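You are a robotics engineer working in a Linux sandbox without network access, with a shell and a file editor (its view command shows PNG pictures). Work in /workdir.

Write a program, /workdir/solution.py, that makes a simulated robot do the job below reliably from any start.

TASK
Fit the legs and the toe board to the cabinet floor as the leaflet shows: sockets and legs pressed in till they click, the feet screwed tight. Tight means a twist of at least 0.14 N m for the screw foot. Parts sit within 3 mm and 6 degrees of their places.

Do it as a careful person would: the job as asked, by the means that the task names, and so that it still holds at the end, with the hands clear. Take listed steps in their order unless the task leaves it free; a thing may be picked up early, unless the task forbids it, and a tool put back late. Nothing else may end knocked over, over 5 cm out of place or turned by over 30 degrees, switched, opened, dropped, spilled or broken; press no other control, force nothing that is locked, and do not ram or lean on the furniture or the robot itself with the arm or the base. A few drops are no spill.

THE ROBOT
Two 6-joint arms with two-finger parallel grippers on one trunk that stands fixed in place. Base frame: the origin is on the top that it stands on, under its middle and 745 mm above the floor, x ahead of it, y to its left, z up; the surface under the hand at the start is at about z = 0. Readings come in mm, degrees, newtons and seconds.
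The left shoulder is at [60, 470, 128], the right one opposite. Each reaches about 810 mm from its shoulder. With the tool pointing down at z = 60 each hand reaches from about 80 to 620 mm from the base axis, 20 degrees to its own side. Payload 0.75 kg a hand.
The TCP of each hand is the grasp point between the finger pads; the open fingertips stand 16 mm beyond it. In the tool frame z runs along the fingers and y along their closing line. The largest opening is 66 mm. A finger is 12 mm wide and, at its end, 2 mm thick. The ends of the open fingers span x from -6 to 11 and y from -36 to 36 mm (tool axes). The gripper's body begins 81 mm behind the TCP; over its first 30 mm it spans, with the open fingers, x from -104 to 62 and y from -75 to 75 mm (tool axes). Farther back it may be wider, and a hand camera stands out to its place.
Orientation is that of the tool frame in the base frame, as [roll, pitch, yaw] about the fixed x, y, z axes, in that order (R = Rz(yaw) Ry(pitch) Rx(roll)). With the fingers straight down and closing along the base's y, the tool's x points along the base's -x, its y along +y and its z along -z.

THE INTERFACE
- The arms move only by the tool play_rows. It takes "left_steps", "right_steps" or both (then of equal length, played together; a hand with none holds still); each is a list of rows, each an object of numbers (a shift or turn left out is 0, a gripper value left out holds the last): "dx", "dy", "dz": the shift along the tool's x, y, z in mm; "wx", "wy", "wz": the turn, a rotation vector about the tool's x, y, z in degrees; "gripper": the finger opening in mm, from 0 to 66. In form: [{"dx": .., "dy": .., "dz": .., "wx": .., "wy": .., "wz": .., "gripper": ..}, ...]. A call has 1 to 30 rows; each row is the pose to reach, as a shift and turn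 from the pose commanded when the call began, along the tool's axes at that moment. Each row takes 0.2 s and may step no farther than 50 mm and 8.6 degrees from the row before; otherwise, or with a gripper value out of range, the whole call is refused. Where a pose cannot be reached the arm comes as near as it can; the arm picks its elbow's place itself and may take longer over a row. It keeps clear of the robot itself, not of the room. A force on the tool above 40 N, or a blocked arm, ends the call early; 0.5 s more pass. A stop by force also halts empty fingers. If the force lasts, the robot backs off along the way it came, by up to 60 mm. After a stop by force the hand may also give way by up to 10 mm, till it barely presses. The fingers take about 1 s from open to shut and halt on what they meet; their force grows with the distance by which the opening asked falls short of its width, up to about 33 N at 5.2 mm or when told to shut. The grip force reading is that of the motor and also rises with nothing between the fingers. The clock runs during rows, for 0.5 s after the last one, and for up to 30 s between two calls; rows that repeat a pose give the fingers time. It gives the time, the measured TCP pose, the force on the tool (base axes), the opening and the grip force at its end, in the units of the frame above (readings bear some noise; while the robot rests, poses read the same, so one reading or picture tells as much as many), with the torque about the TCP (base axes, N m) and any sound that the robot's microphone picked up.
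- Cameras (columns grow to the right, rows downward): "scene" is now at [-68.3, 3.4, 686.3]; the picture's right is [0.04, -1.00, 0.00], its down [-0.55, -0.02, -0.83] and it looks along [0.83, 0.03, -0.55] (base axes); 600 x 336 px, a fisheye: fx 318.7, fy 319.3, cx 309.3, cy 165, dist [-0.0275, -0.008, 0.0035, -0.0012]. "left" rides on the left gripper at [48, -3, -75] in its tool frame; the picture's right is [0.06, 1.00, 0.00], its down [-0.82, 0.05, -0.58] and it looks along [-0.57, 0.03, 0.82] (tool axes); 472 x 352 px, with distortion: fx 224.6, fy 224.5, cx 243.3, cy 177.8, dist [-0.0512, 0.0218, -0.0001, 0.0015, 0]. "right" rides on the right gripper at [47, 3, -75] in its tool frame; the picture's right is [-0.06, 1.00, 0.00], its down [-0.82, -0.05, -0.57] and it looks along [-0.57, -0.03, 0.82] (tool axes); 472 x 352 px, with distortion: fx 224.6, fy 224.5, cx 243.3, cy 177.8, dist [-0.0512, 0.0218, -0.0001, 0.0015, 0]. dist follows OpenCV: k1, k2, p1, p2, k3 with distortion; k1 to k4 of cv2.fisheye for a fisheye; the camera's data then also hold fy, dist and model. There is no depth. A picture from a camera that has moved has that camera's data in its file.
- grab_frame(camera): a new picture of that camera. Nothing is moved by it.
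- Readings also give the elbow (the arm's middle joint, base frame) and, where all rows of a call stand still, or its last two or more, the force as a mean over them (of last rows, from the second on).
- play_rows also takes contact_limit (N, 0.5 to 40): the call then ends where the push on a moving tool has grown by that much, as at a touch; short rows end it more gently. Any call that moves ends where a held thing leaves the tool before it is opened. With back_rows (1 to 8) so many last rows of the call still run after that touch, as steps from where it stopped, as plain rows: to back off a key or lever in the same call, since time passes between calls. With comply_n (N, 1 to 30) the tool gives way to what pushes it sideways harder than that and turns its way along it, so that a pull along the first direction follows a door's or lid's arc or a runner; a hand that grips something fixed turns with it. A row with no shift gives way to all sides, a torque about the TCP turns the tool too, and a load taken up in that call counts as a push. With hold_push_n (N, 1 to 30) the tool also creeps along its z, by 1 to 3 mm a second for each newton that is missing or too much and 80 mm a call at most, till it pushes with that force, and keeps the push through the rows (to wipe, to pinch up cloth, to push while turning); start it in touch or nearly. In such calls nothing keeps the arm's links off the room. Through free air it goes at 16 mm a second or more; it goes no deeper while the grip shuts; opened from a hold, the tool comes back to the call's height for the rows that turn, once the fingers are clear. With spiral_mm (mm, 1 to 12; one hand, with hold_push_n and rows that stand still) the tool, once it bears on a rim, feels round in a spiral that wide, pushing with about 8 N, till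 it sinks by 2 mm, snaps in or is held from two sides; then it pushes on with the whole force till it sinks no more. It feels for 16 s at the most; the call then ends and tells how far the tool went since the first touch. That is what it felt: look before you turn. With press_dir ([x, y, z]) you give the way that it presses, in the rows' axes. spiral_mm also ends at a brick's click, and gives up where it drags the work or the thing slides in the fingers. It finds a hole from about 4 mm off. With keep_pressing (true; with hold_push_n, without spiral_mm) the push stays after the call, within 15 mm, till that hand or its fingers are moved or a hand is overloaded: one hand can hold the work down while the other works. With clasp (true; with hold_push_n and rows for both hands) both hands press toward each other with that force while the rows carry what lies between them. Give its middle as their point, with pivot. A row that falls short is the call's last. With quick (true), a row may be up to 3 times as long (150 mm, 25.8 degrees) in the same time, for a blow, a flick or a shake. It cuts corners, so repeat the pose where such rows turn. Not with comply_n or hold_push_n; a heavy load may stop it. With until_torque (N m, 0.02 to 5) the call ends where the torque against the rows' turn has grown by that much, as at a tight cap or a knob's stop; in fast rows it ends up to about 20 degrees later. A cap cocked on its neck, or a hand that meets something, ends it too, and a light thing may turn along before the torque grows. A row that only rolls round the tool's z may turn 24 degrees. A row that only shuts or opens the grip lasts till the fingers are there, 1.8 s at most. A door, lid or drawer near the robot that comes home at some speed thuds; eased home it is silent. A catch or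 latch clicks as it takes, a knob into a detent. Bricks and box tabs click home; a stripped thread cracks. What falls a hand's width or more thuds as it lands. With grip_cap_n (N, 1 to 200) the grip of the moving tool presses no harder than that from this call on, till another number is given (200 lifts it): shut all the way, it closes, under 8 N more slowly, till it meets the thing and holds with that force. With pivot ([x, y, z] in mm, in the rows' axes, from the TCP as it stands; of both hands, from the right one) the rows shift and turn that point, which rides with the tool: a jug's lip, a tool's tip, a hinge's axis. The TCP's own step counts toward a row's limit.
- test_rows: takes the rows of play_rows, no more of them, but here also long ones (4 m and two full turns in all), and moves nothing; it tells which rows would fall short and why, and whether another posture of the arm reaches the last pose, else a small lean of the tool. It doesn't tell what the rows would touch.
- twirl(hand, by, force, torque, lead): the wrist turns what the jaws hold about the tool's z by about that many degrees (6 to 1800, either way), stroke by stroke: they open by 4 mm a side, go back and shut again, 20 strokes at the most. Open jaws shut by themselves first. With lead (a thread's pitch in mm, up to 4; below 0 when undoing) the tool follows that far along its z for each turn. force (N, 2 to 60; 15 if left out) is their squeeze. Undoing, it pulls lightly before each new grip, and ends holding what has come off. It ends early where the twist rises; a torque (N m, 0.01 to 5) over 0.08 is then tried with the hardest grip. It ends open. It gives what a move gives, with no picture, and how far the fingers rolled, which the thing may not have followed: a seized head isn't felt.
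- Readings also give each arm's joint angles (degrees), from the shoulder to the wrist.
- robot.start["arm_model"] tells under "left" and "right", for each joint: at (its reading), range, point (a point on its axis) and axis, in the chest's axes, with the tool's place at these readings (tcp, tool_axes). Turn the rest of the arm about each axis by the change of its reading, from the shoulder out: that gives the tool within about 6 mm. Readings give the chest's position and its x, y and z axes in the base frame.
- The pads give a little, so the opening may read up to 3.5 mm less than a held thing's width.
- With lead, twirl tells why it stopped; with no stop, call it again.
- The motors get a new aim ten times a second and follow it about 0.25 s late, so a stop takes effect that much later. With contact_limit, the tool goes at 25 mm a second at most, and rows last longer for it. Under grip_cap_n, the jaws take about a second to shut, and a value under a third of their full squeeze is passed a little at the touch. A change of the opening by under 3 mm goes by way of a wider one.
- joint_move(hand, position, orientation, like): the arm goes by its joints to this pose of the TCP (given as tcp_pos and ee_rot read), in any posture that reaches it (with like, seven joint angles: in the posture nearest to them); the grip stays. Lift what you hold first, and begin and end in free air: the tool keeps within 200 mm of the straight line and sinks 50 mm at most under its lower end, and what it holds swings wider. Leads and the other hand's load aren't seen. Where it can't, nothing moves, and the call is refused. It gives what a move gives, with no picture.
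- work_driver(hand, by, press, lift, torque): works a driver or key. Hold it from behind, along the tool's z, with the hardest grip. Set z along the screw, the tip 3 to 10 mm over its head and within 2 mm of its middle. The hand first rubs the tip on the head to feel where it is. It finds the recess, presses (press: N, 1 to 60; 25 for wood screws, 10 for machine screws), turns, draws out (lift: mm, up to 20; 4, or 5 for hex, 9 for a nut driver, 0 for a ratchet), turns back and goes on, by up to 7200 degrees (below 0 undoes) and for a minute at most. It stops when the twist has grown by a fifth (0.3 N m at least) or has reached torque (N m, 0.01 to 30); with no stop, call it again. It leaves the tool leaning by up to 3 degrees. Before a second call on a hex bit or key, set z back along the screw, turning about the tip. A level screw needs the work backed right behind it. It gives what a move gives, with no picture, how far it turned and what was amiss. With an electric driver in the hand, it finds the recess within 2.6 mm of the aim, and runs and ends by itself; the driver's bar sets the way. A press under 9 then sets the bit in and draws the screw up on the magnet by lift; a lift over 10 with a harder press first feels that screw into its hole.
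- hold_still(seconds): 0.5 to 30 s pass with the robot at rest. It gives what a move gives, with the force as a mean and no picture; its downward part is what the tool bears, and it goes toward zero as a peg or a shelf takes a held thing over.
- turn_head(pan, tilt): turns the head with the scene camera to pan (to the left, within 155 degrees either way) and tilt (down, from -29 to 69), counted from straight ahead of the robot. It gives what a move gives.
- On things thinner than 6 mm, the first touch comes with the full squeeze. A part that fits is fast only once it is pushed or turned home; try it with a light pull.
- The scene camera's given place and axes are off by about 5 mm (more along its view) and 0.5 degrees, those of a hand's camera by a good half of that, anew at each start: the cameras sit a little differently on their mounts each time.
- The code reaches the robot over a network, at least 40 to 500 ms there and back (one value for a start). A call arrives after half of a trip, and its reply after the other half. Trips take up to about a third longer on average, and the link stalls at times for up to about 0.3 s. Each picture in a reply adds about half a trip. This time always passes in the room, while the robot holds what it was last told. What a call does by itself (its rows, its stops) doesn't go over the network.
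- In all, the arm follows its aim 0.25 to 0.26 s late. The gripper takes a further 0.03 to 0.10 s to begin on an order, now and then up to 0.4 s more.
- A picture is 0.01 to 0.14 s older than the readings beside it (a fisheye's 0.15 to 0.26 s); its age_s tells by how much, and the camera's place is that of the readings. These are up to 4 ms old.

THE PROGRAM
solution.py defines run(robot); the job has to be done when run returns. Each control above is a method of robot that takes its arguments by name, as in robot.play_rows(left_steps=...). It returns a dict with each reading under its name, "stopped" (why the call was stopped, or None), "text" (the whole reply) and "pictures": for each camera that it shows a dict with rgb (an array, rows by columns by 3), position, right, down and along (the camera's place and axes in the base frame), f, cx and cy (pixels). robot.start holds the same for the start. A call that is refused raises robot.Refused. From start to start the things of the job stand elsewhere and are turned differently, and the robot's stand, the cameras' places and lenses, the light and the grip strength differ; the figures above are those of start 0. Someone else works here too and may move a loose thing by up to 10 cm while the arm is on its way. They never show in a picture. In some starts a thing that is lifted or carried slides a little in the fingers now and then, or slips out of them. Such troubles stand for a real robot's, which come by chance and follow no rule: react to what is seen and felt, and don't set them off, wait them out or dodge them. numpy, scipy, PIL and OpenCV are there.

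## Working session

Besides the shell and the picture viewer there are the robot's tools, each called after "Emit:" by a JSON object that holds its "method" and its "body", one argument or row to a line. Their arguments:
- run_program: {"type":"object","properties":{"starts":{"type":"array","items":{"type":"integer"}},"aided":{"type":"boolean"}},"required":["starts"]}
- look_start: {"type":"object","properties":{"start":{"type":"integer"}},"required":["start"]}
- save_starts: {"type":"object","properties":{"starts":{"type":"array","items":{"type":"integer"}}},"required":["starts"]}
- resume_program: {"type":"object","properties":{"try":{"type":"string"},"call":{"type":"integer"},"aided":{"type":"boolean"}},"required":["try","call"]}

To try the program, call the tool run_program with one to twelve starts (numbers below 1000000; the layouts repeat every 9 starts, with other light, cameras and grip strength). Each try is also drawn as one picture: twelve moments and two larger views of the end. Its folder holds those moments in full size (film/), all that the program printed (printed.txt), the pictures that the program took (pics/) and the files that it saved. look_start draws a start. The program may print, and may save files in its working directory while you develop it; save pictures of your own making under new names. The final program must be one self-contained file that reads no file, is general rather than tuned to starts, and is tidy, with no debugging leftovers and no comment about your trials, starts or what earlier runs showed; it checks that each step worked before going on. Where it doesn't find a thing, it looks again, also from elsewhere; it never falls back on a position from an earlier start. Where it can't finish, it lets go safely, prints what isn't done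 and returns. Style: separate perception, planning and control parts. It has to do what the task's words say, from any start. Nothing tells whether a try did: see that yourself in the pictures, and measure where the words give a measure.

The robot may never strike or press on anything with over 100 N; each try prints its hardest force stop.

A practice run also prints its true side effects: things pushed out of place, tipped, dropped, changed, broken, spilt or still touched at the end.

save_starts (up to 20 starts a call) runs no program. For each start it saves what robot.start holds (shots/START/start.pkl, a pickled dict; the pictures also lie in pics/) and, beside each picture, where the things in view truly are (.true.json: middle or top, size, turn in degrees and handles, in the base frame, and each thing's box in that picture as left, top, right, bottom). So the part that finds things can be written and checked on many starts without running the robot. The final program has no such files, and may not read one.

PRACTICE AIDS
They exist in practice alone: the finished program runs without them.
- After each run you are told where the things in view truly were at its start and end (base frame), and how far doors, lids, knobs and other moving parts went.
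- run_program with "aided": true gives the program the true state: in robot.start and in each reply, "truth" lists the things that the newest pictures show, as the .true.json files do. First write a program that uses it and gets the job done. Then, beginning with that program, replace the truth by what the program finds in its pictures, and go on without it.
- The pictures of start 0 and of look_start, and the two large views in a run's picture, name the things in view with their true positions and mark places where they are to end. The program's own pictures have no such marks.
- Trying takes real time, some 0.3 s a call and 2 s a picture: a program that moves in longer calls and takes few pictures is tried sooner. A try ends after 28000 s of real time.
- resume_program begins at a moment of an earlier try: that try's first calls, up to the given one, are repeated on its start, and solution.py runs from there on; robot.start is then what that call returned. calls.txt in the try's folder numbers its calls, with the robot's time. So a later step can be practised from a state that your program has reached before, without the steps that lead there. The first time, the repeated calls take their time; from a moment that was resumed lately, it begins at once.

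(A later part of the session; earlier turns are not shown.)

```bash
cd /workdir; cat src/h_arm.py src/i_skills.py
```

```text
# ======================================================================================
# Control: one arm
# ======================================================================================

EMPTY = 4.0  # shut fingers that read less hold nothing


class Arm:
    """Moves an arm to true poses. aim holds the commanded joint angles, which lead the read ones (q) by sag and friction.

    load is the part in the fingers, hold its pose in the tool's frame, and spread their opening when last open.
    """

    SAG = np.radians([0.22, 0.2, 0.22, 0.9, 0.45, 5.0])  # per N m
    PLAY = np.radians([0.085, 0.115, 0.1, 0.13, 0.18, 0.08])
    PLAY_UNDER_LOAD = np.radians([0, 0.1, 0.08, 0, 0, 0])  # per N m

    def __init__(self, robot, hand):
        self.robot, self.hand = robot, hand
        self.chain = Chain(robot.start, hand)
        self.signs = np.ones(6) if hand == "left" else np.array([-1, 1, 1, -1, 1, -1])
        self.load, self.hold, self.sounds = None, None, []
        self.take(robot.start)
        self.aim, self.in_step = self.q.copy(), False
        self.bias, self.heading = np.zeros((2, 6)), np.zeros(6, int)
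        self.camera = View(robot.start["pictures"][hand])
        self.read_mount = self.mount = self.camera.T = inverse(self.read_pose) @ self.camera.T
        mask_fingers(self.camera, self.mount, OPEN)
        self.seen_at, self.spread = None, OPEN

    @property
    def T(self):
        return self.chain.tool(self.q)

    def take(self, reply):
        hand = self.hand
        self.opening, self.stopped = reply[hand + "_grip_width"], reply.get("stopped")
        self.force, self.moment = np.array(reply[hand + "_wrist_force"]), np.array(reply[hand + "_moment"])
        angles = Rotation.from_euler("xyz", reply[hand + "_ee_rot"], degrees=True)
        self.read_pose = pose(reply[hand + "_tcp_pos"], angles.as_matrix())
        self.q = self.sharpened(self.signs * np.radians(reply[hand + "_joint angles"])[JOINTS], self.read_pose)
        if reply.get("heard"):
            self.sounds.append(str(reply["heard"]))
        if self.load is not None:
            self.load.T = self.T @ self.hold

    def heard(self, *words):
        return any(word in sound for word in words for sound in self.sounds)

    def sharpened(self, q, T):
        """The rounded joint readings q, brought into line with the read pose T."""
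        now, J = self.chain.jacobian(q)
        J = J * LEVER[:, None]
        return q + np.linalg.solve(J.T @ J + 900 * np.eye(6), J.T @ (gap(T, now) * LEVER))

    def lag(self, q, heading):
        """Reading minus command for joints that come to rest at q; heading is 1 for those that rose, else 0."""
        load = self.chain.weight_torques(q)
        play = self.PLAY + self.PLAY_UNDER_LOAD * np.abs(load)
        return self.SAG * load + (1 - 2 * heading) * play + self.bias[heading, np.arange(6)]

    def yielding(self, q, force):
        """How much the commands must lead the readings for the tool to push with a force."""
        return self.SAG * (self.chain.jacobian(q)[1][:3].T @ force) / 1000

    def paced(self, aims):
        """The commands, with more between them wherever a row would be too long."""
        rows, waiting = [self.aim], list(aims)[::-1]
        while waiting:
            step = gap(self.chain.links(waiting[-1])[0], self.chain.links(rows[-1])[0])
            if np.linalg.norm(step[:3]) > 46 or np.linalg.norm(step[3:]) > math.radians(8.3):
                waiting.append((rows[-1] + waiting[-1]) / 2)
            else:
                rows.append(waiting.pop())
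        return rows[1:]

    def send(self, aims, grip=None, **options):
        """Plays commanded joint angles as rows. A stop that was not asked for is a trouble, as is a load that is gone."""
        aims, self.spread = self.paced(aims), grip or self.spread
        for first in range(0, len(aims), 30):
            origin, rows = inverse(self.chain.links(self.aim)[0]), []
            for aim in aims[first:first + 30]:
                step = origin @ self.chain.links(aim)[0]
                values = np.r_[step[:3, 3], np.degrees(rot_log(step[:3, :3]))].round(4).tolist()
                rows.append(dict(zip(("dx", "dy", "dz", "wx", "wy", "wz"), values)))
                if grip is not None:
                    rows[-1]["gripper"] = float(grip)
            try:
                self.take(self.robot.play_rows(**{self.hand + "_steps": rows}, **options))
            except self.robot.Refused as refusal:
                self.in_step = False
                raise Trouble(f"the {self.hand} arm refused a move: {refusal}") from None
            self.aim = aims[first + len(rows) - 1].copy()
            if self.stopped:
                self.aim, self.in_step = self.q.copy(), False
                if "until_torque" in options and "torque" in self.stopped:
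                    return
                raise Trouble(f"the {self.hand} arm {self.stopped}")
            if self.load is not None and self.opening < EMPTY:
                raise Trouble(f"the {self.load.kind} has slipped out of the {self.hand} hand")

    def ease_to(self, aim, rows=3):
        self.send([*np.linspace(self.aim, aim, rows + 1)[1:], aim])

    def follow(self, path, grip=None, rest=1, force=None, **options):
        """Takes the joints through the readings in path, pushing with a force. In free air it learns how they lag."""
        aims, expected = [self.aim], self.q
        for q in path:
            moving = np.abs(q - expected) > 3e-4
            self.heading = np.where(moving, q > expected, self.heading).astype(int)
            aim = q - self.lag(q, self.heading)
            aims.append(np.where(moving, aim, aims[-1]) if force is None else aim + self.yielding(q, force))
            expected = np.where(moving, q, expected)
        far = np.abs(path[-1] - self.q) > 0.02
        self.send(aims[1:] + aims[-1:] * rest, grip, **options)
        if force is None and rest and self.in_step:
            self.bias[self.heading, np.arange(6)] += 0.15 * far * np.clip(self.q - path[-1], -0.01, 0.01)

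    def postures(self, poses):
        path = self.chain.solve(np.array(poses))
        if not np.isfinite(path).all():
            raise Trouble(f"the {self.hand} arm cannot reach {poses[-1][:3, 3].round()}")
        return path

    def line(self, start, goal, stride):
        twist = gap(goal, start)
        count = 1 + int(max(np.linalg.norm(twist[:3]), 230 * np.linalg.norm(twist[3:])) / stride)
        return list(self.postures([nudged(start, twist * (i + 1) / count) for i in range(count)]))

    def glide(self, goal, stride=10.0, **options):
        self.follow(self.line(self.T, goal, stride), **options)

    def settle(self, goal, across, height, point=PAD, tries=4):
        """Corrects the arm till a point of the tool is near enough to where it is at the goal."""
        for _ in range(tries):
            miss = apply(goal, point) - apply(self.T, point)
            if np.hypot(*miss[:2]) < across and abs(miss[2]) < height:
                break
            if miss[2] > height:
                above = shifted(goal, 7 * UP)
                self.follow(self.line(self.T, above, 6) + self.line(above, shifted(goal, 0.5 * UP), 3))
            else:
                miss[2] *= miss[2] < -height / 2
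                J = self.chain.jacobian(self.q)[1]
                self.ease_to(self.aim + np.linalg.solve(J.T @ (J * LEVER[:, None] ** 2) + 400 * np.eye(6), J[:3].T @ miss), 1)

    def bear(self, goal, push, rows=3):
        """Commands the tool down to the goal, and beyond by as much as makes it push with so many newtons."""
        q, deeper = self.postures([goal, shifted(goal, -5 * UP)])
        self.heading = (deeper > q).astype(int)
        lag = self.lag(q, self.heading)
        lag[[0, 3, 5]] = (self.SAG * self.chain.weight_torques(q))[[0, 3, 5]]
        self.ease_to(q - lag + self.yielding(q, -push * UP), rows)

    def relax(self):
        """Takes all push off the tool."""
        self.ease_to(self.q - self.SAG * self.chain.weight_torques(self.q))

    def shut(self):
        self.send([self.aim] * 2, 0)

    def open(self):
        self.load = None
        self.send([self.aim] * 2, self.spread)

    def resync(self):
        """In free air, commands the pose where the arm rests, so that the command is known again after a stop."""
        T, like = self.chain.links(self.q)[0], np.insert(np.degrees(self.q * self.signs), 2, 0.0)
        angles = Rotation.from_matrix(T[:3, :3]).as_euler("xyz", degrees=True)
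        self.aim = self.q.copy()
        try:
            self.take(self.robot.joint_move(hand=self.hand, position=T[:3, 3].tolist(), orientation=angles.tolist(),
                                            like=like.tolist()))
            self.in_step = not self.stopped
        except self.robot.Refused:
            self.in_step = False

    def picture(self):
        """A picture of the hand camera, placed where the kinematics put it."""
        view = View(self.robot.grab_frame(camera=self.hand)["pictures"][self.hand])
        self.q = self.sharpened(self.q, view.T @ inverse(self.read_mount))
        view.T = self.T @ self.mount
        mask_fingers(view, self.mount, self.opening)
        return view

    def set_mount(self, mount):
        """Takes a better mount of the camera, and keeps the camera where it was known to be."""
        tip = self.chain.ends()[1] @ self.mount @ inverse(mount)
        self.chain.errors[6:12], self.mount = gap(tip, np.eye(4)), mount

    def look(self, scene, free=(), draws=1000):
        """Fits a new picture to the landmarks and the free things. A good fit also corrects the kinematics."""
        view, T = self.picture(), self.T
        self.chain.drift(1e3 if self.seen_at is None else np.linalg.norm(gap(T, self.seen_at) * LEVER))
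        self.seen_at = T
        wanted = scene.landmarks() + list(free)
        fit = Fit(view, scene.things(), self.chain.tool_cov(self.q), free, wanted, T[:3, 3]).solve(draws)
        if fit.support() > 0.4:
            self.chain.learn(self.q, view.T @ inverse(self.mount), fit.cov[:6, :6])
        return fit


# ======================================================================================
# Control: moving about and looking
# ======================================================================================

EASEL_AREA = ((100, -500), (400, 500))
LOOSENESS = {"socket": spread(0.6, (1, 1, 0)), "leg": spread(0.6, (1.2, 1.2, 0)), "clip": spread(0.8, (1, 1, 2))}


class Scout:
    """Moves the arms through free air, and keeps the scene up to date with the cameras."""

    def __init__(self, robot):
        self.robot, self.scene, self.parked, self.searches = robot, Scene(), set(), 0
        self.arms = {hand: Arm(robot, hand) for hand in ("right", "left")}
        self.planner = Planner(self.scene, {hand: arm.chain for hand, arm in self.arms.items()},
                               {hand: arm.camera for hand, arm in self.arms.items()})

    # ----- free moves -----

    def go(self, arm, goal, opening=None, lowest=0.0):
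        if not arm.in_step:
            arm.resync()
        load = [] if arm.load is None else [apply(arm.hold, arm.load.shape.skin)]
        width = arm.opening if opening is None else max(opening, arm.opening)
        path = self.planner.route(arm.hand, arm.q, goal, width, self.scene.things(arm.load), load, lowest)
        self.parked.discard(arm.hand)
        last = np.linspace(path[-2] if len(path) > 1 else arm.q, path[-1], 3)[1:]
        arm.follow([*path[:-1], *last], opening, rest=2)

    def park(self, arm, lowest=0.0):
        if arm.hand not in self.parked:
            azimuth = math.radians(15) * np.sign(arm.chain.shoulder[1])
            point = arm.chain.shoulder * [1, 1, 0] + rot_z(azimuth) @ [340, 0, 240]
            self.go(arm, leaning(point, azimuth, math.radians(15)), lowest=lowest)
            self.parked.add(arm.hand)

    def use(self, hand):
        """The arm of that hand, with the other one out of its way."""
        for other in self.arms.values():
            if other.hand != hand:
                self.park(other)
        return self.arms[hand]

    # ----- looking with the head -----

    def head_view(self, pan, tilt):
        self.robot.turn_head(pan=float(pan), tilt=float(np.clip(tilt, -29, 69)))
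        self.robot.hold_still(seconds=0.5)
        view = View(self.robot.grab_frame(camera="scene")["pictures"]["scene"])
        for arm in self.arms.values():
            middles, radii = arm_balls(arm.chain, arm.q, arm.opening)
            view.hide(np.vstack([middles, arm.chain.shoulder - 60 * UP]), np.r_[radii + 20, 120])
        return view

    def glance(self, pan=0.0, tilt=0.0):
        """Finds the easel in a head picture and drops the loose parts that are gone. Gives a finder for the picture."""
        scene = self.scene
        toward = scene.frame[:3, 3] - self.robot.start["pictures"]["scene"]["position"]
        view = self.head_view(math.degrees(math.atan2(toward[1], toward[0])) + pan,
                              math.degrees(math.atan2(-toward[2], np.hypot(*toward[:2]))) + 7 + tilt)
        Fit(view, scene.things(), np.diag(spread(10, 0.8) ** 2), wanted=scene.landmarks()).solve(2000)
        finder = Finder(view, scene.jig, list(scene.fitted.values()))
        for easel in finder.find({"easel": 1}, EASEL_AREA):
            if all(easel.support > 0.9 * other.support for other in scene.easels):
                scene.easels = [easel]
        scene.parts = list(scene.fitted.values()) + finder.confirmed(scene.loose())
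        return finder

    def survey(self):
        """Finds the jig, the leaflet's easel and the parts that stand as supplied."""
        scene = self.scene
        for arm in self.arms.values():
            self.park(arm, lowest=310)
        views = (self.head_view(pan, tilt) for tilt in (55, 40) for pan in (0, 30, -30))
        frame = next((T for T in map(find_panel, views) if T is not None), None)
        if frame is None:
            raise Trouble("the panel is not to be seen")
        scene.jig = jig_at(frame)
        for pan, tilt in ((0, 0), (12, 6), (-12, -6)):
            if scene.missing() or not any(easel.support > 0.6 for easel in scene.easels):
                finder = self.glance(pan, tilt)
                scene.parts += finder.find(scene.missing(), scene.work_area())

    def take_stock(self):
        """Checks the loose things from the head, and searches with the hands for those that are missing."""
        scene = self.scene
        for arm in self.arms.values():
            self.park(arm, lowest=170)
        finder = self.glance()
        spare = {kind: count + 1 for kind, count in scene.missing().items()}
        hints = [thing.middle for thing in finder.find(spare, scene.work_area(), scene.vacancies())]
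        for place in hints + scene.hiding_places():
            if scene.missing():
                self.examine(place)
        self.searches += 1

    # ----- looking with a hand -----

    def calibrate(self, hand):
< truncated lines 304-329 >
...EN, lowest=130)
            view = self.arms[hand].look(scene).view
            finder = Finder(view, scene.jig, scene.easels + scene.parts)
            for part in finder.find(scene.missing(), (place[:2] - 100, place[:2] + 100), scene.vacancies()):
                second_opinion(Fit(view, finder.things, wanted=[part]).solve(), part, spread(4, 8), ())
                if part.support > SEEN + 0.05:
                    part.doubt = spread(2.5, 3)
                    scene.parts.append(part)

    def spot(self, arm, part, doubt=None, starts=()):
        """Refits a part that the fingers do not hold, if need be from other starts. Tells whether it was seen."""
        before, part.doubt = part.T, part.doubt if doubt is None else doubt
        second_opinion(arm.look(self.scene, [part], 1500), part, 2.5 * part.doubt, [before, *starts])
        if part.support > SEEN:
            part.doubt = np.minimum(part.doubt, spread(1.5, 2))
        else:
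            part.T = before
        return part.support > SEEN

    def expect(self, arm, part, doubt=None):
        """Refits a part. One that is loose and is not seen is given up for lost."""
        if not self.spot(arm, part, doubt) and part in self.scene.loose():
            self.scene.forget(part)
            raise Trouble(f"the {part.kind} is not to be seen at {part.p.round()}")

    def inspect(self, arm, hosts=()):
        """Refits the part in the fingers, together with those it is to go into. Tells whether it was seen."""
        part = arm.load
        part.T, part.doubt = arm.T @ arm.hold, spread(1.5, 2.5)
        for host in hosts:
            host.doubt = LOOSENESS[host.kind]
        fit = arm.look(self.scene, [part, *hosts])
        slid = [arm.T @ turned(arm.hold, rot(angle * LEFT), PAD) for angle in np.arange(-0.6, 0.7, 0.2)]
        second_opinion(fit, part, spread(4, 5), slid)
        if part.support > SEEN:
            arm.hold = inverse(arm.T) @ part.T
        return part.support > SEEN

    def regard(self, part):
        """Goes where a hand camera has a good view of a fitted part, and refits it."""
        doubt = spread((1.5, 4 if part.kind == "board" else 1.5, 1.5), (1.5, 1.5, 0 if part.kind in ROUND else 4))
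        turns = np.radians(np.arange(15, 360, 15)) if part.kind == "clip" else []
        for hand, tool in self.planner.viewpoints(part.skin, part, self.parked)[:3]:
            self.go(self.use(hand), tool, OPEN)
            if self.spot(self.arms[hand], part, doubt, [part.T @ pose(R=rot_z(turn)) for turn in turns]):
                if part.support > 0.5:
                    return
        if part.support <= SEEN:
            raise Trouble(f"the {part.kind} is not to be seen in its place")


# ======================================================================================
# Control: carrying, putting in and screwing
# ======================================================================================

CLICKING = ("socket", "leg")
FOOT_WIDTH = 46.0
TIGHTENING = 0.16                  # N m; the arm's stop takes effect late, so the foot gets more
PUSH = 22.0                        # N on a foot while it is tightened, or its leg would turn along too early
LAST_BIT, OVERTURN = 1.2, 3.6      # before and beyond the thread's expected end
SLANT = math.radians(14)           # of the board as it enters the channels


class Worker(Scout):
    """The skills of the hands. Each checks its outcome and raises Trouble if that is wrong."""

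    # ----- taking and letting go -----

    def take_hold(self, move):
        """Goes over a part, finds it and grips it. Gives the arm."""
        arm, part, handling = self.use(move.hand), move.part, HANDLING[move.part.kind]
        for _ in range(3):
            expected = part.p.copy()
            self.go(arm, shifted(part.T @ move.grasp, handling.rise * UP), handling.opening)
            self.expect(arm, part)
            if np.linalg.norm(part.p - expected) < 7:
                break
        goal = part.T @ move.grasp
        arm.glide(shifted(goal, 2 * UP))
        arm.settle(goal, 1.3, 1.8)
        hold = inverse(arm.T) @ part.T
        arm.shut()
        if arm.opening < EMPTY:
            raise Trouble(f"the fingers missed the {part.kind}")
        hold[1, 3] -= apply(hold @ move.grasp, PAD)[1]
        arm.load, arm.hold, arm.sounds = part, hold, []
        return arm

    def pick(self, move):
        arm = self.take_hold(move)
        arm.glide(shifted(arm.T, HANDLING[move.part.kind].rise * UP), 8, rest=0)
        return arm

    def release(self, arm):
        rise = HANDLING[arm.load.kind].rise
        arm.relax()
        T = arm.T
        arm.open()
        arm.glide(shifted(T, rise * UP), rest=2)

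    def put_down(self, arm, target):
        """Sets the held part on a flat top."""
        part = arm.load
        self.go(arm, shifted(target, HOVER * UP) @ inverse(arm.hold))
        self.inspect(arm)
        goal = target @ inverse(arm.hold)
        arm.glide(shifted(goal, 4 * UP), 5)
        arm.bear(shifted(goal, -1.0 * UP), 1.0, 4)
        if part.p[2] > target[2, 3] + 1.5:
            arm.bear(shifted(goal, -2.0 * UP), 3.0)
        rest = shifted(target, (part.p - target[:3, 3]) * [1, 1, 0])
        self.release(arm)
        part.T = rest @ TIPPING[part.kind] if part.kind in TIPPING and rest[2, 2] > 0.99 else rest
        self.expect(arm, part, resting_doubt(part.kind, part.T, 3))

    def free_hand(self, arm):
        """Sets down what a hand still holds, and draws the hand up, open."""
        part = arm.load
        if part is not None and arm.opening < EMPTY:
            self.scene.forget(part)
        elif part in self.scene.free():
            with contextlib.suppress(Trouble):
                arm.glide(shifted(arm.T, 15 * UP))
            with contextlib.suppress(Trouble):
                self.put_down(arm, self.planner.resting_place(arm.hand, part, inverse(arm.hold)))
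            if arm.load is not None:
                depth = next((d for d in range(0, 400, 2) if clearance(part.skin - d * UP, 0, self.scene.things(part)) < 2), 0)
                with contextlib.suppress(Trouble):
                    arm.glide(shifted(arm.T, -depth * UP), 6)
                self.scene.forget(part)
        if arm.opening < arm.spread - 3:
            arm.load = None
            arm.relax()
            arm.open()
        with contextlib.suppress(Trouble):
            arm.glide(shifted(arm.T, 35 * UP))

    def free_hands(self):
        for arm in self.arms.values():
            if arm.hand not in self.parked:
                self.free_hand(arm)

    # ----- putting in -----

    def hover(self, arm, T, hosts):
        self.go(arm, T @ inverse(arm.hold))
        if not self.inspect(arm, hosts):
            raise Trouble(f"the {arm.load.kind} is not to be seen in the fingers")

    def feel_in(self, arm, target, hosts):
        """Brings the held part over its seat and lowers it, a little to each side in turn, till it enters."""
        part, handling = arm.load, HANDLING[arm.load.kind]
        toward = rot_z(math.atan2(*(target[:3, 3] - arm.chain.shoulder)[1::-1]))
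        for attempt, offset in enumerate([(0, 0)] * 3 + [(1.5, 0), (-1.5, 0), (0, 1.5), (0, -1.5), (2.8, 0), (-2.8, 0)]):
            if attempt in (0, 2, 5):
                self.hover(arm, shifted(target, (handling.entry + HOVER) * UP), hosts)
            goal = shifted(lined_up(target, hosts), toward @ [*offset, 0]) @ inverse(arm.hold)
            ready = shifted(goal, (handling.entry + 3) * UP)
            arm.glide(ready, 5)
            arm.settle(ready, 0.9, 2.0, apply(arm.hold, handling.tip * UP))
            arm.bear(shifted(goal, (handling.entry - 6) * UP), 2, 4)
            if part.p[2] - target[2, 3] < handling.entry - 1.8:
                return
            arm.glide(shifted(ready, 6 * UP), 5, rest=0)
        raise Trouble(f"the {part.kind} does not go in")

    def hook_in(self, arm, target, hosts):
        """Sets the board aslant into both channels, draws it against their outer walls and rights it there."""
        part, entry, axes = arm.load, HANDLING["board"].entry, self.scene.frame[:3, :3]

        def at(slant, across, height):
            mouth = shifted(lined_up(target, hosts), entry * UP)
            return shifted(turned(mouth, rot(-slant * axes[:, 1]), mouth[:3, 3]), axes @ [across, 0, height])

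        for offset in (0, 0, 2, -2):
            self.hover(arm, at(SLANT, 3.5, HOVER), hosts)
            ready = at(SLANT, 3.5 + offset, 5) @ inverse(arm.hold)
            arm.glide(ready, 5)
            arm.settle(ready, 1.0, 2.0, arm.hold[:3, 3])
            for share, across, height in ((1, 3.5, -2), (1, -1.5, -4), (0.5, -1, -7), (0, 0, -12)):
                arm.bear(at(share * SLANT, across + share * offset, height) @ inverse(arm.hold), 1)
            if part.p[2] - target[2, 3] < entry - 8:
                return
            arm.glide(at(0, 0, HOVER) @ inverse(arm.hold), 5)
        raise Trouble("the board does not go in")

    def steer(self, arm, target):
        """Turns and shifts a held part that has entered its seat till it is right over the target."""
        start = arm.T @ arm.hold
        twist = gap(target, start) * [1, 1, 0, 1, 1, 1]
        count = 2 + int(np.linalg.norm(twist[3:]) / 0.08)
        poses = [nudged(start, twist * (i + 1) / count) @ inverse(arm.hold) for i in range(count)]
        arm.follow(arm.postures(poses), force=np.zeros(3))

    def press(self, arm, goal):
        """Presses the held part down, harder and harder till it clicks. Tells whether it did."""
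        trim = np.zeros(3)
        for push in (3, 8, 14, 20, 26, 31, 34):
            clicked = arm.heard("snap", "click")
            arm.bear(shifted(goal, trim), push)
            trim -= (apply(arm.T, PAD) - apply(goal, PAD)) * [0.8, 0.8, 0]
            if clicked:
                break
        return arm.heard("snap", "click")

    def lower(self, arm, goal):
        """Slides the held part down to the goal."""
        trim, depth = np.zeros(3), max((arm.T - goal)[2, 3], 0)
        for height in np.linspace(depth, 0, 2 + int(depth / 14))[1:]:
            arm.bear(shifted(goal, trim + height * UP), 1.0)
            trim -= (apply(arm.T, PAD) - apply(goal, PAD)) * [0.5, 0.5, 0]
        for push in (3, 6, 12):
            if (arm.T - goal)[2, 3] > 2.5:
                arm.bear(shifted(goal, trim), push)

    def bring_home(self, arm, target, hole):
        """Pushes a held part that has entered its seat to the target, lets go and looks at it."""
        part, scene, goal = arm.load, self.scene, target @ inverse(arm.hold)
        if part.kind not in CLICKING:
            self.lower(arm, goal)
        elif self.press(arm, goal):
            scene.fitted[part.kind, hole] = part
        self.release(arm)
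        part.T = pose((*target[:2, 3], max(target[2, 3], part.p[2] - 2)), target[:3, :3])
        self.expect(arm, part, spread(1.5, (1.5, 1.5, 0 if part.kind in ROUND else 4)))
        if part in scene.loose() and part.p[2] - target[2, 3] > (1.8 if part.kind in CLICKING else 3):
            raise Trouble(f"the {part.kind} stands too high")
        scene.fitted[part.kind, hole] = part

    def put_in(self, arm, target, hole):
        kind = arm.load.kind
        hosts = self.scene.hosts(kind, hole)
        if kind == "board":
            self.hook_in(arm, target, hosts)
            target = lined_up(target, hosts)
        else:
            self.feel_in(arm, target, hosts)
        self.bring_home(arm, target, hole)

    def reseat(self, part, seat, hole):
        """Grips a part that has entered its seat, and brings it home."""
        move = self.planner.nudge(part, seat)
        arm = self.take_hold(move)
        self.steer(arm, move.target)
        self.bring_home(arm, move.target, hole)

    # ----- screwing -----

    def sweep(self, arm, centre, tilt, start, end, sink=0.0, step=7.8, **options):
        """Swings the tool round an upright axis through the centre, from one azimuth to another."""
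        shares = np.linspace(0, 1, 2 + int(abs(end - start) / math.radians(step)))[1:]
        poses = [leaning(centre - sink * share * UP, start + (end - start) * share, tilt) for share in shares]
        arm.follow(arm.postures(poses), **options)

    def stroke(self, arm, centre, tilt, start, end, push):
        """Grips the foot at the centre, turns it and opens again. Gives the angle turned and whether it got tight."""
        arm.settle(leaning(centre, start, tilt), 2.0, 2.5, tries=3)
        arm.shut()
        if abs(arm.opening - FOOT_WIDTH) > 5:
            raise Trouble(f"the fingers shut to {arm.opening:.0f} mm on the foot")
        if push:
            arm.bear(leaning(centre, start, tilt), push)
        before, options = arm.T, {"step": 4, "until_torque": TIGHTENING} if push else {}
        self.sweep(arm, centre, tilt, start, end, PITCH * (start - end) / (2 * math.pi), force=-push * UP, **options)
        tight = bool(arm.stopped)
        angle = start - end + wrap(end - start - gap(arm.T, before)[5])
        if tight:
            arm.bear(leaning(centre, start - angle, tilt), push)
        if push:
            arm.relax()
        arm.open()
        return angle, tight

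    def screw(self, foot, seat):
        """Turns a foot down in strokes, and on till its twist has been felt three times running."""
        hand, tilt, start, end = self.planner.strokes(foot, seat)
        arm, handling = self.use(hand), HANDLING["foot"]
        down = shifted(seat, (TIGHT_SEAT - handling.seat) * UP)
        heights = [shifted(down, turns * PITCH * UP) for turns in range(4)]

        def centre():
            return apply(down, (PITCH * max(left, 0) / (2 * math.pi) + handling.pinch) * UP)

        self.go(arm, leaning(apply(seat, (handling.pinch + 22) * UP), start, tilt), handling.opening)
        if not self.spot(arm, foot, spread(2, (1.5, 1.5, 0)), heights):
            self.scene.forget(foot)
            raise Trouble("the foot is not to be seen on its leg")
        left = 2 * math.pi * np.clip((foot.p - down[:3, 3])[2] / PITCH + 0.4, 0.2, TURNS)
        arm.glide(leaning(centre(), start, tilt), 6)
        azimuth, felt = start, 0
        while left > -OVERTURN and not (left < 0 and felt >= 3):
            free = left > LAST_BIT + 0.2
            span = min(start - end, left - LAST_BIT if free else 1.75)
            first = (start + end + span) / 2
            self.sweep(arm, centre(), tilt, azimuth, first)
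            angle, tight = self.stroke(arm, centre(), tilt, first, first - span, 0 if free else PUSH)
            azimuth, left, felt = first - angle, left - max(angle, 0.1), felt + 1 if tight else 0
        arm.glide(shifted(arm.T, 25 * UP), rest=2)
        foot.T = down
        if not self.spot(arm, foot, spread(2, (1.5, 1.5, 0)), heights) or foot.p[2] > down[2, 3] + 2:
            raise Trouble("the foot is not seen to be down on its leg")
        if not felt:
            raise Trouble("the foot is not felt to be tight")
```

```bash
cd /workdir; cat src/j_job.py
```

```text
# ======================================================================================
# The job, in the leaflet's order
# ======================================================================================

STEPS = ([("fit", kind, hole) for kind in ("socket", "leg", "clip") for hole in PLACES[kind]]
         + [("tighten", "foot", hole) for hole in PLACES["foot"]] + [("fit", "board", 0)]
         + [("align", kind, hole) for kind in ("foot", "board") for hole in PLACES[kind]])
CORNERS = ("near left", "near right", "far left", "far right")
ATTEMPTS = 5
ALLOWED = (3.0, 6.0)  # mm and degrees that a part may be off its place
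WANTED = {"clip": (3.0, 2.2), "foot": (2.0, 6.0), "board": (1.8, 6.0)}


class Job:
    def __init__(self, robot):
        self.worker = Worker(robot)
        self.scene, self.planner = self.worker.scene, self.worker.planner
        self.troubled = False

    def prepare(self):
        self.worker.survey()
        for hand in ("left", "right"):
            self.worker.calibrate(hand)
        if self.scene.missing():
            self.worker.take_stock()

    def fit(self, kind, hole):
        worker, scene = self.worker, self.scene
        if kind == "board":
            for near in NEAR_HOLES:
                self.align("clip", near)
        seat = scene.seat(kind, hole)
        for _ in range(5):
            if (kind, hole) in scene.fitted:
                return
            entered = [part for part in scene.loose() if part.kind == kind and half_in(part, seat)]
            if entered:
                worker.reseat(entered[0], seat, hole)
            else:
                move = self.planner.next_move(kind, seat)
                arm = worker.pick(move)
                if move.last:
                    worker.put_in(arm, move.target, hole)
                else:
                    worker.put_down(arm, move.target)
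        raise Trouble(f"the {kind} does not get to its place")

    def tighten(self, kind, hole):
        self.fit(kind, hole)
        self.worker.screw(self.scene.fitted[kind, hole], self.scene.seat(kind, hole))

    def align(self, kind, hole):
        """Looks at a fitted part and shifts it till it sits well."""
        part, seat = self.scene.fitted[kind, hole], self.scene.seat(kind, hole)
        for tries_left in (3, 2, 1, 0):
            self.worker.regard(part)
            offset = part.p - seat[:3, 3]
            offset[2] = max(offset[2], 0)
            off = np.array([np.linalg.norm(offset), math.degrees(abs(turn_to(part, seat)))])
            if (off < (WANTED[kind] if tries_left else ALLOWED)).all():
                return
            if tries_left:
                self.worker.reseat(part, seat, hole)
        raise Trouble(f"the {kind} is {off[0]:.1f} mm and {off[1]:.1f} degrees off its place")

    def attempt(self, step, *arguments):
        """Does a step; after a trouble it frees the hands, takes stock and tries again. Tells whether it is done."""
        for _ in range(ATTEMPTS):
            try:
                if self.troubled:
                    self.worker.free_hands()
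                    if arguments:
                        self.worker.take_stock()
                    self.troubled = False
                step(*arguments)
                return True
            except (Trouble, np.linalg.LinAlgError) as trouble:
                print(f"trouble: {trouble}")
                self.troubled = True
        return False

    def stand_clear(self):
        for arm in self.worker.arms.values():
            self.worker.park(arm)

    def run(self, steps=STEPS):
        undone = list(steps)
        if self.attempt(self.prepare):
            for verb, kind, hole in steps:
                if self.attempt(getattr(self, verb), kind, hole):
                    undone.remove((verb, kind, hole))
                elif (kind, hole) not in self.scene.fitted:
                    break
        self.attempt(self.stand_clear)
        for verb, kind, hole in undone:
            print(f"not done: {verb} the {kind}" + (f" at the {CORNERS[hole]}" if kind != "board" else ""))
        if not undone:
            print("done: sockets, legs, clips, feet and toe board are fitted")


def run(robot):
    Job(robot).run()
```

```bash
cd /workdir; sed -n 55,120p src/f_kin.py; sed -n 1,120p src/g_plan.py
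```

```text
        return base, nudged(np.eye(4), self.errors[6:12])

    def tool(self, q):
        """Where the tool truly is at the joint readings q."""
        base, tip = self.ends()
        return base @ self.links(q + self.errors[:6])[0] @ tip

    def solve(self, T):
        """The joint readings, elbow up, at which the tool truly is at T; NaN where it is out of reach."""
        base, tip = self.ends()
        T = inverse(base) @ T @ inverse(tip)
        y, z = T[..., :3, 1], T[..., :3, 2]
        wrist = T[..., :3, 3] - self.reach * z - self.shoulder
        span, waist = np.linalg.norm(wrist, axis=-1), -np.arctan2(wrist[..., 1], wrist[..., 0])
        with np.errstate(invalid="ignore"):
            fold = self.bend + np.arccos((span ** 2 - self.upper ** 2 - self.fore ** 2) / (2 * self.upper * self.fore))
            rise = np.arccos((span ** 2 + self.upper ** 2 - self.fore ** 2) / (2 * self.upper * span))
        lift = np.arccos(wrist[..., 2] / span) - rise - self.bend
        out, side = mix(AHEAD, LEFT, -waist), mix(LEFT, AHEAD, waist)
        fore, under = mix(UP, out, lift + fold), mix(out, -UP, lift + fold)
        twist, pitch = np.arctan2(-dot(z, side), dot(z, under)), np.arccos(np.clip(dot(z, fore), -1, 1))
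        hinge = mix(side, under, twist)
        roll = np.arctan2(dot(y, np.cross(hinge, z)), dot(y, hinge))
        return np.stack([waist, lift, fold, twist, pitch, roll], -1) - self.errors[:6]

    def skeleton(self, q):
        """True places of the shoulder, the upper arm's knee, the elbow and the wrist."""
        q = q + self.errors[:6]
        points = self.links(q)[1][..., :4, :].copy()
        points[..., 1, :] += self.upper * math.cos(self.bend) * mix(UP, mix(AHEAD, LEFT, -q[..., 0]), q[..., 1])
        return apply(self.ends()[0], points)

    def slopes(self, q):
        T, J = self.jacobian(q + self.errors[:6])
        base = np.eye(6)
        base[:3, 3:] = np.cross(np.eye(3), T[:3, 3] - self.shoulder).T
        return np.hstack([J, np.kron(np.eye(2), T[:3, :3]), base])

    def tool_cov(self, q):
        H = self.slopes(q)
        return H @ self.cov @ H.T

    def drift(self, distance):
        self.cov += np.diag(self.DRIFT ** 2) * np.clip(distance / 150, 0.1, 1.0)

    def learn(self, q, T, cov):
        """Takes in a fitted tool pose with its covariance; the fit began from tool(q) and tool_cov(q)."""
        before = self.tool_cov(q)
        gain = self.cov @ self.slopes(q).T @ np.linalg.inv(before)
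        for _ in range(3):
            self.errors += gain @ gap(T, self.tool(q))
        self.cov -= gain @ (before - cov) @ gain.T

    def weight_torques(self, q):
        """About what gravity asks of each joint, in N m."""
        T, points, axes = self.links(q)
        elbow, wrist = points[2], points[4]
        middles = np.array([(self.shoulder + elbow) / 2, (2 * elbow + wrist) / 3, (elbow + 5 * wrist) / 6, T[:3, 3] - 115 * T[:3, 2]])
        masses = np.array([0.58, 0.36, 0.29, 0.65]) * (np.array([2, 3, 4, 6]) > np.arange(6)[:, None])
        arms = (masses[..., None] * (middles - points[:, None])).sum(1)
        return dot(np.cross(arms, -9.81e-3 * UP), axes)




# ======================================================================================
# Planning: what goes where, how to hold it, and which way to move
# ======================================================================================

PAD = np.array([3.5, 0, 10.0])  # the middle of the finger pads, in tool axes
DOWNWARD = np.diag([-1.0, 1, -1])
OPEN = 66.0
# Balls along the upper arm, its knee and the forearm: (link, share of its length, radius).
LINK_BALLS = ([(0, share, 16) for share in np.arange(0.25, 0.9, 0.05)] + [(1, 0, 35), (1, 1, 35)]
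              + [(2, share, 35) for share in np.arange(1, 8) / 7])


class Handling(typing.NamedTuple):
    pinch: float    # height of the pads over the part's origin
    under: float    # the same where the fingers come from below
    opening: float  # of the fingers that go round it
    rise: float     # how far the hand goes straight up from a grasp
    seat: float     # height of the origin over the panel when it is put in
    entry: float    # how much higher it is when it first touches
    tip: float      # height over the origin of what touches first
    host: str       # what it goes into


HANDLING = {
    "socket": Handling(15.5, 2, OPEN, 32, 0, PEG, -PEG, "panel"),
    "leg": Handling(45, 30, 54, 42, SOCKET_FLOOR, SOCKET_HEIGHT - SOCKET_FLOOR, 0, "socket"),
    "clip": Handling(9, 1, 62, 30, SOCKET_HEIGHT, 46, 0, "leg"),
    "foot": Handling(7.5, 1.5, 64, 34, 83, 8, -STEM, "leg"),
    "board": Handling(62, 18, 40, 40, SOCKET_HEIGHT + CHANNEL_FLOOR, RING - CHANNEL_FLOOR, 0, "clip"),
}
TIGHT_SEAT, PITCH, TURNS = 74.5, 3.0, 3.0
HOVER = 12.0
NEAR_HOLES = (0, 1)
PLACES = {"socket": (2, 0, 3, 1), "leg": (3, 1, 2, 0), "clip": NEAR_HOLES, "foot": (3, 1, 2, 0), "board": (0,)}
WORK_AREA = ((-260, -560), (210, 530))  # round the panel, in its axes
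# A clip that is stood on its channel tips over onto its ring.
TIPPING = {"clip": turned(np.eye(4), attitude(RESTS["clip"][0]), np.array([-34, 0, -CHANNEL_DROP]))}


class Scene:
    """What is known to be where. fitted holds the parts that are in, by kind and hole; trace is where one was lost."""

    def __init__(self):
        self.jig, self.easels, self.parts, self.fitted, self.trace = [], [], [], {}, None

    @property
    def frame(self):
        return self.jig[0].T

    def things(self, *left_out):
        return [thing for thing in self.jig + self.easels + self.parts if thing not in left_out]

    def landmarks(self):
        return self.jig + list(self.fitted.values())

    def loose(self):
        return [part for part in self.parts if part not in self.fitted.values()]

    def free(self):
        """The loose parts that are not half in a seat either."""
        return [part for part in self.loose()
                if not any(half_in(part, seat) for kind, seat in self.vacancies() if kind == part.kind)]

    def missing(self):
        lacking = {kind: len(holes) - sum(part.kind == kind for part in self.parts) for kind, holes in PLACES.items()}
        return {kind: count for kind, count in lacking.items() if count > 0}

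    def forget(self, part):
        self.parts, self.trace = [other for other in self.parts if other is not part], part.middle
        self.fitted = {place: other for place, other in self.fitted.items() if other is not part}

    def hosts(self, kind, hole):
        """The parts that a part goes into or over; None for those that are not in yet."""
        holes = NEAR_HOLES if kind == "board" else [hole]
        return [self.fitted.get((HANDLING[kind].host, hole)) for hole in holes if kind != "socket"]

    def seat(self, kind, hole):
        x, y = HOLES[hole]
        if kind == "board":
            x, y = x + CHANNEL_X, 0
        return self.frame @ pose((x, y, HANDLING[kind].seat))

    def vacancies(self):
        """Kinds and poses of the seats that are ready to take a part."""
        return [(kind, self.seat(kind, hole)) for kind, holes in PLACES.items() for hole in holes
                if (kind, hole) not in self.fitted and all(self.hosts(kind, hole))]

    def work_area(self):
        corners = apply(self.frame, [(*xy, 0) for xy in itertools.product(*zip(*WORK_AREA))])[:, :2]
        return corners.min(0), corners.max(0)

    def hiding_places(self):
        """Points all over the work area, beginning where a part was last lost."""
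        grid = np.array(list(itertools.product(*(np.arange(a + 70, b, 150) for a, b in zip(*self.work_area())))))
        near = self.frame[:2, 3] if self.trace is None else self.trace[:2]
        grid = np.vstack([near, grid[np.argsort(np.linalg.norm(grid - near, axis=1))]])
        return list(np.c_[grid, np.full(len(grid), self.frame[2, 3])])


def half_in(part, seat):
    """Whether a part has entered a seat, however far."""
    x, y, z = apply(inverse(seat), part.p)
    return math.hypot(x, y / 8 if part.kind == "board" else y) < 7 and z < HANDLING[part.kind].entry - 2 and lean_of(part.T) < 0.3


def turn_to(part, seat):
    """The least turn about the vertical that sets a part the way of its seat."""
    return 0.0 if part.kind in ROUND else wrap(yaw_of(seat) - yaw_of(part.T), 2 * math.pi / len(twins(part.kind)))


def lined_up(target, hosts):
    """A part's pose at its seat, shifted to where the mouths of its hosts truly are."""
    if len(hosts) == 2:
        left, right = (apply(inverse(target), apply(host.T, (CHANNEL_X, 0, RING))) for host in hosts)
        return target @ pose(((left[0] + right[0]) / 2, 0, 0), rot_z(math.atan((right[0] - left[0]) / (left[1] - right[1]))))
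    for host in hosts:
        target = shifted(target, (apply(host.T, host.shape.high[2] * UP) - target[:3, 3]) * [1, 1, 0])
    return target
```

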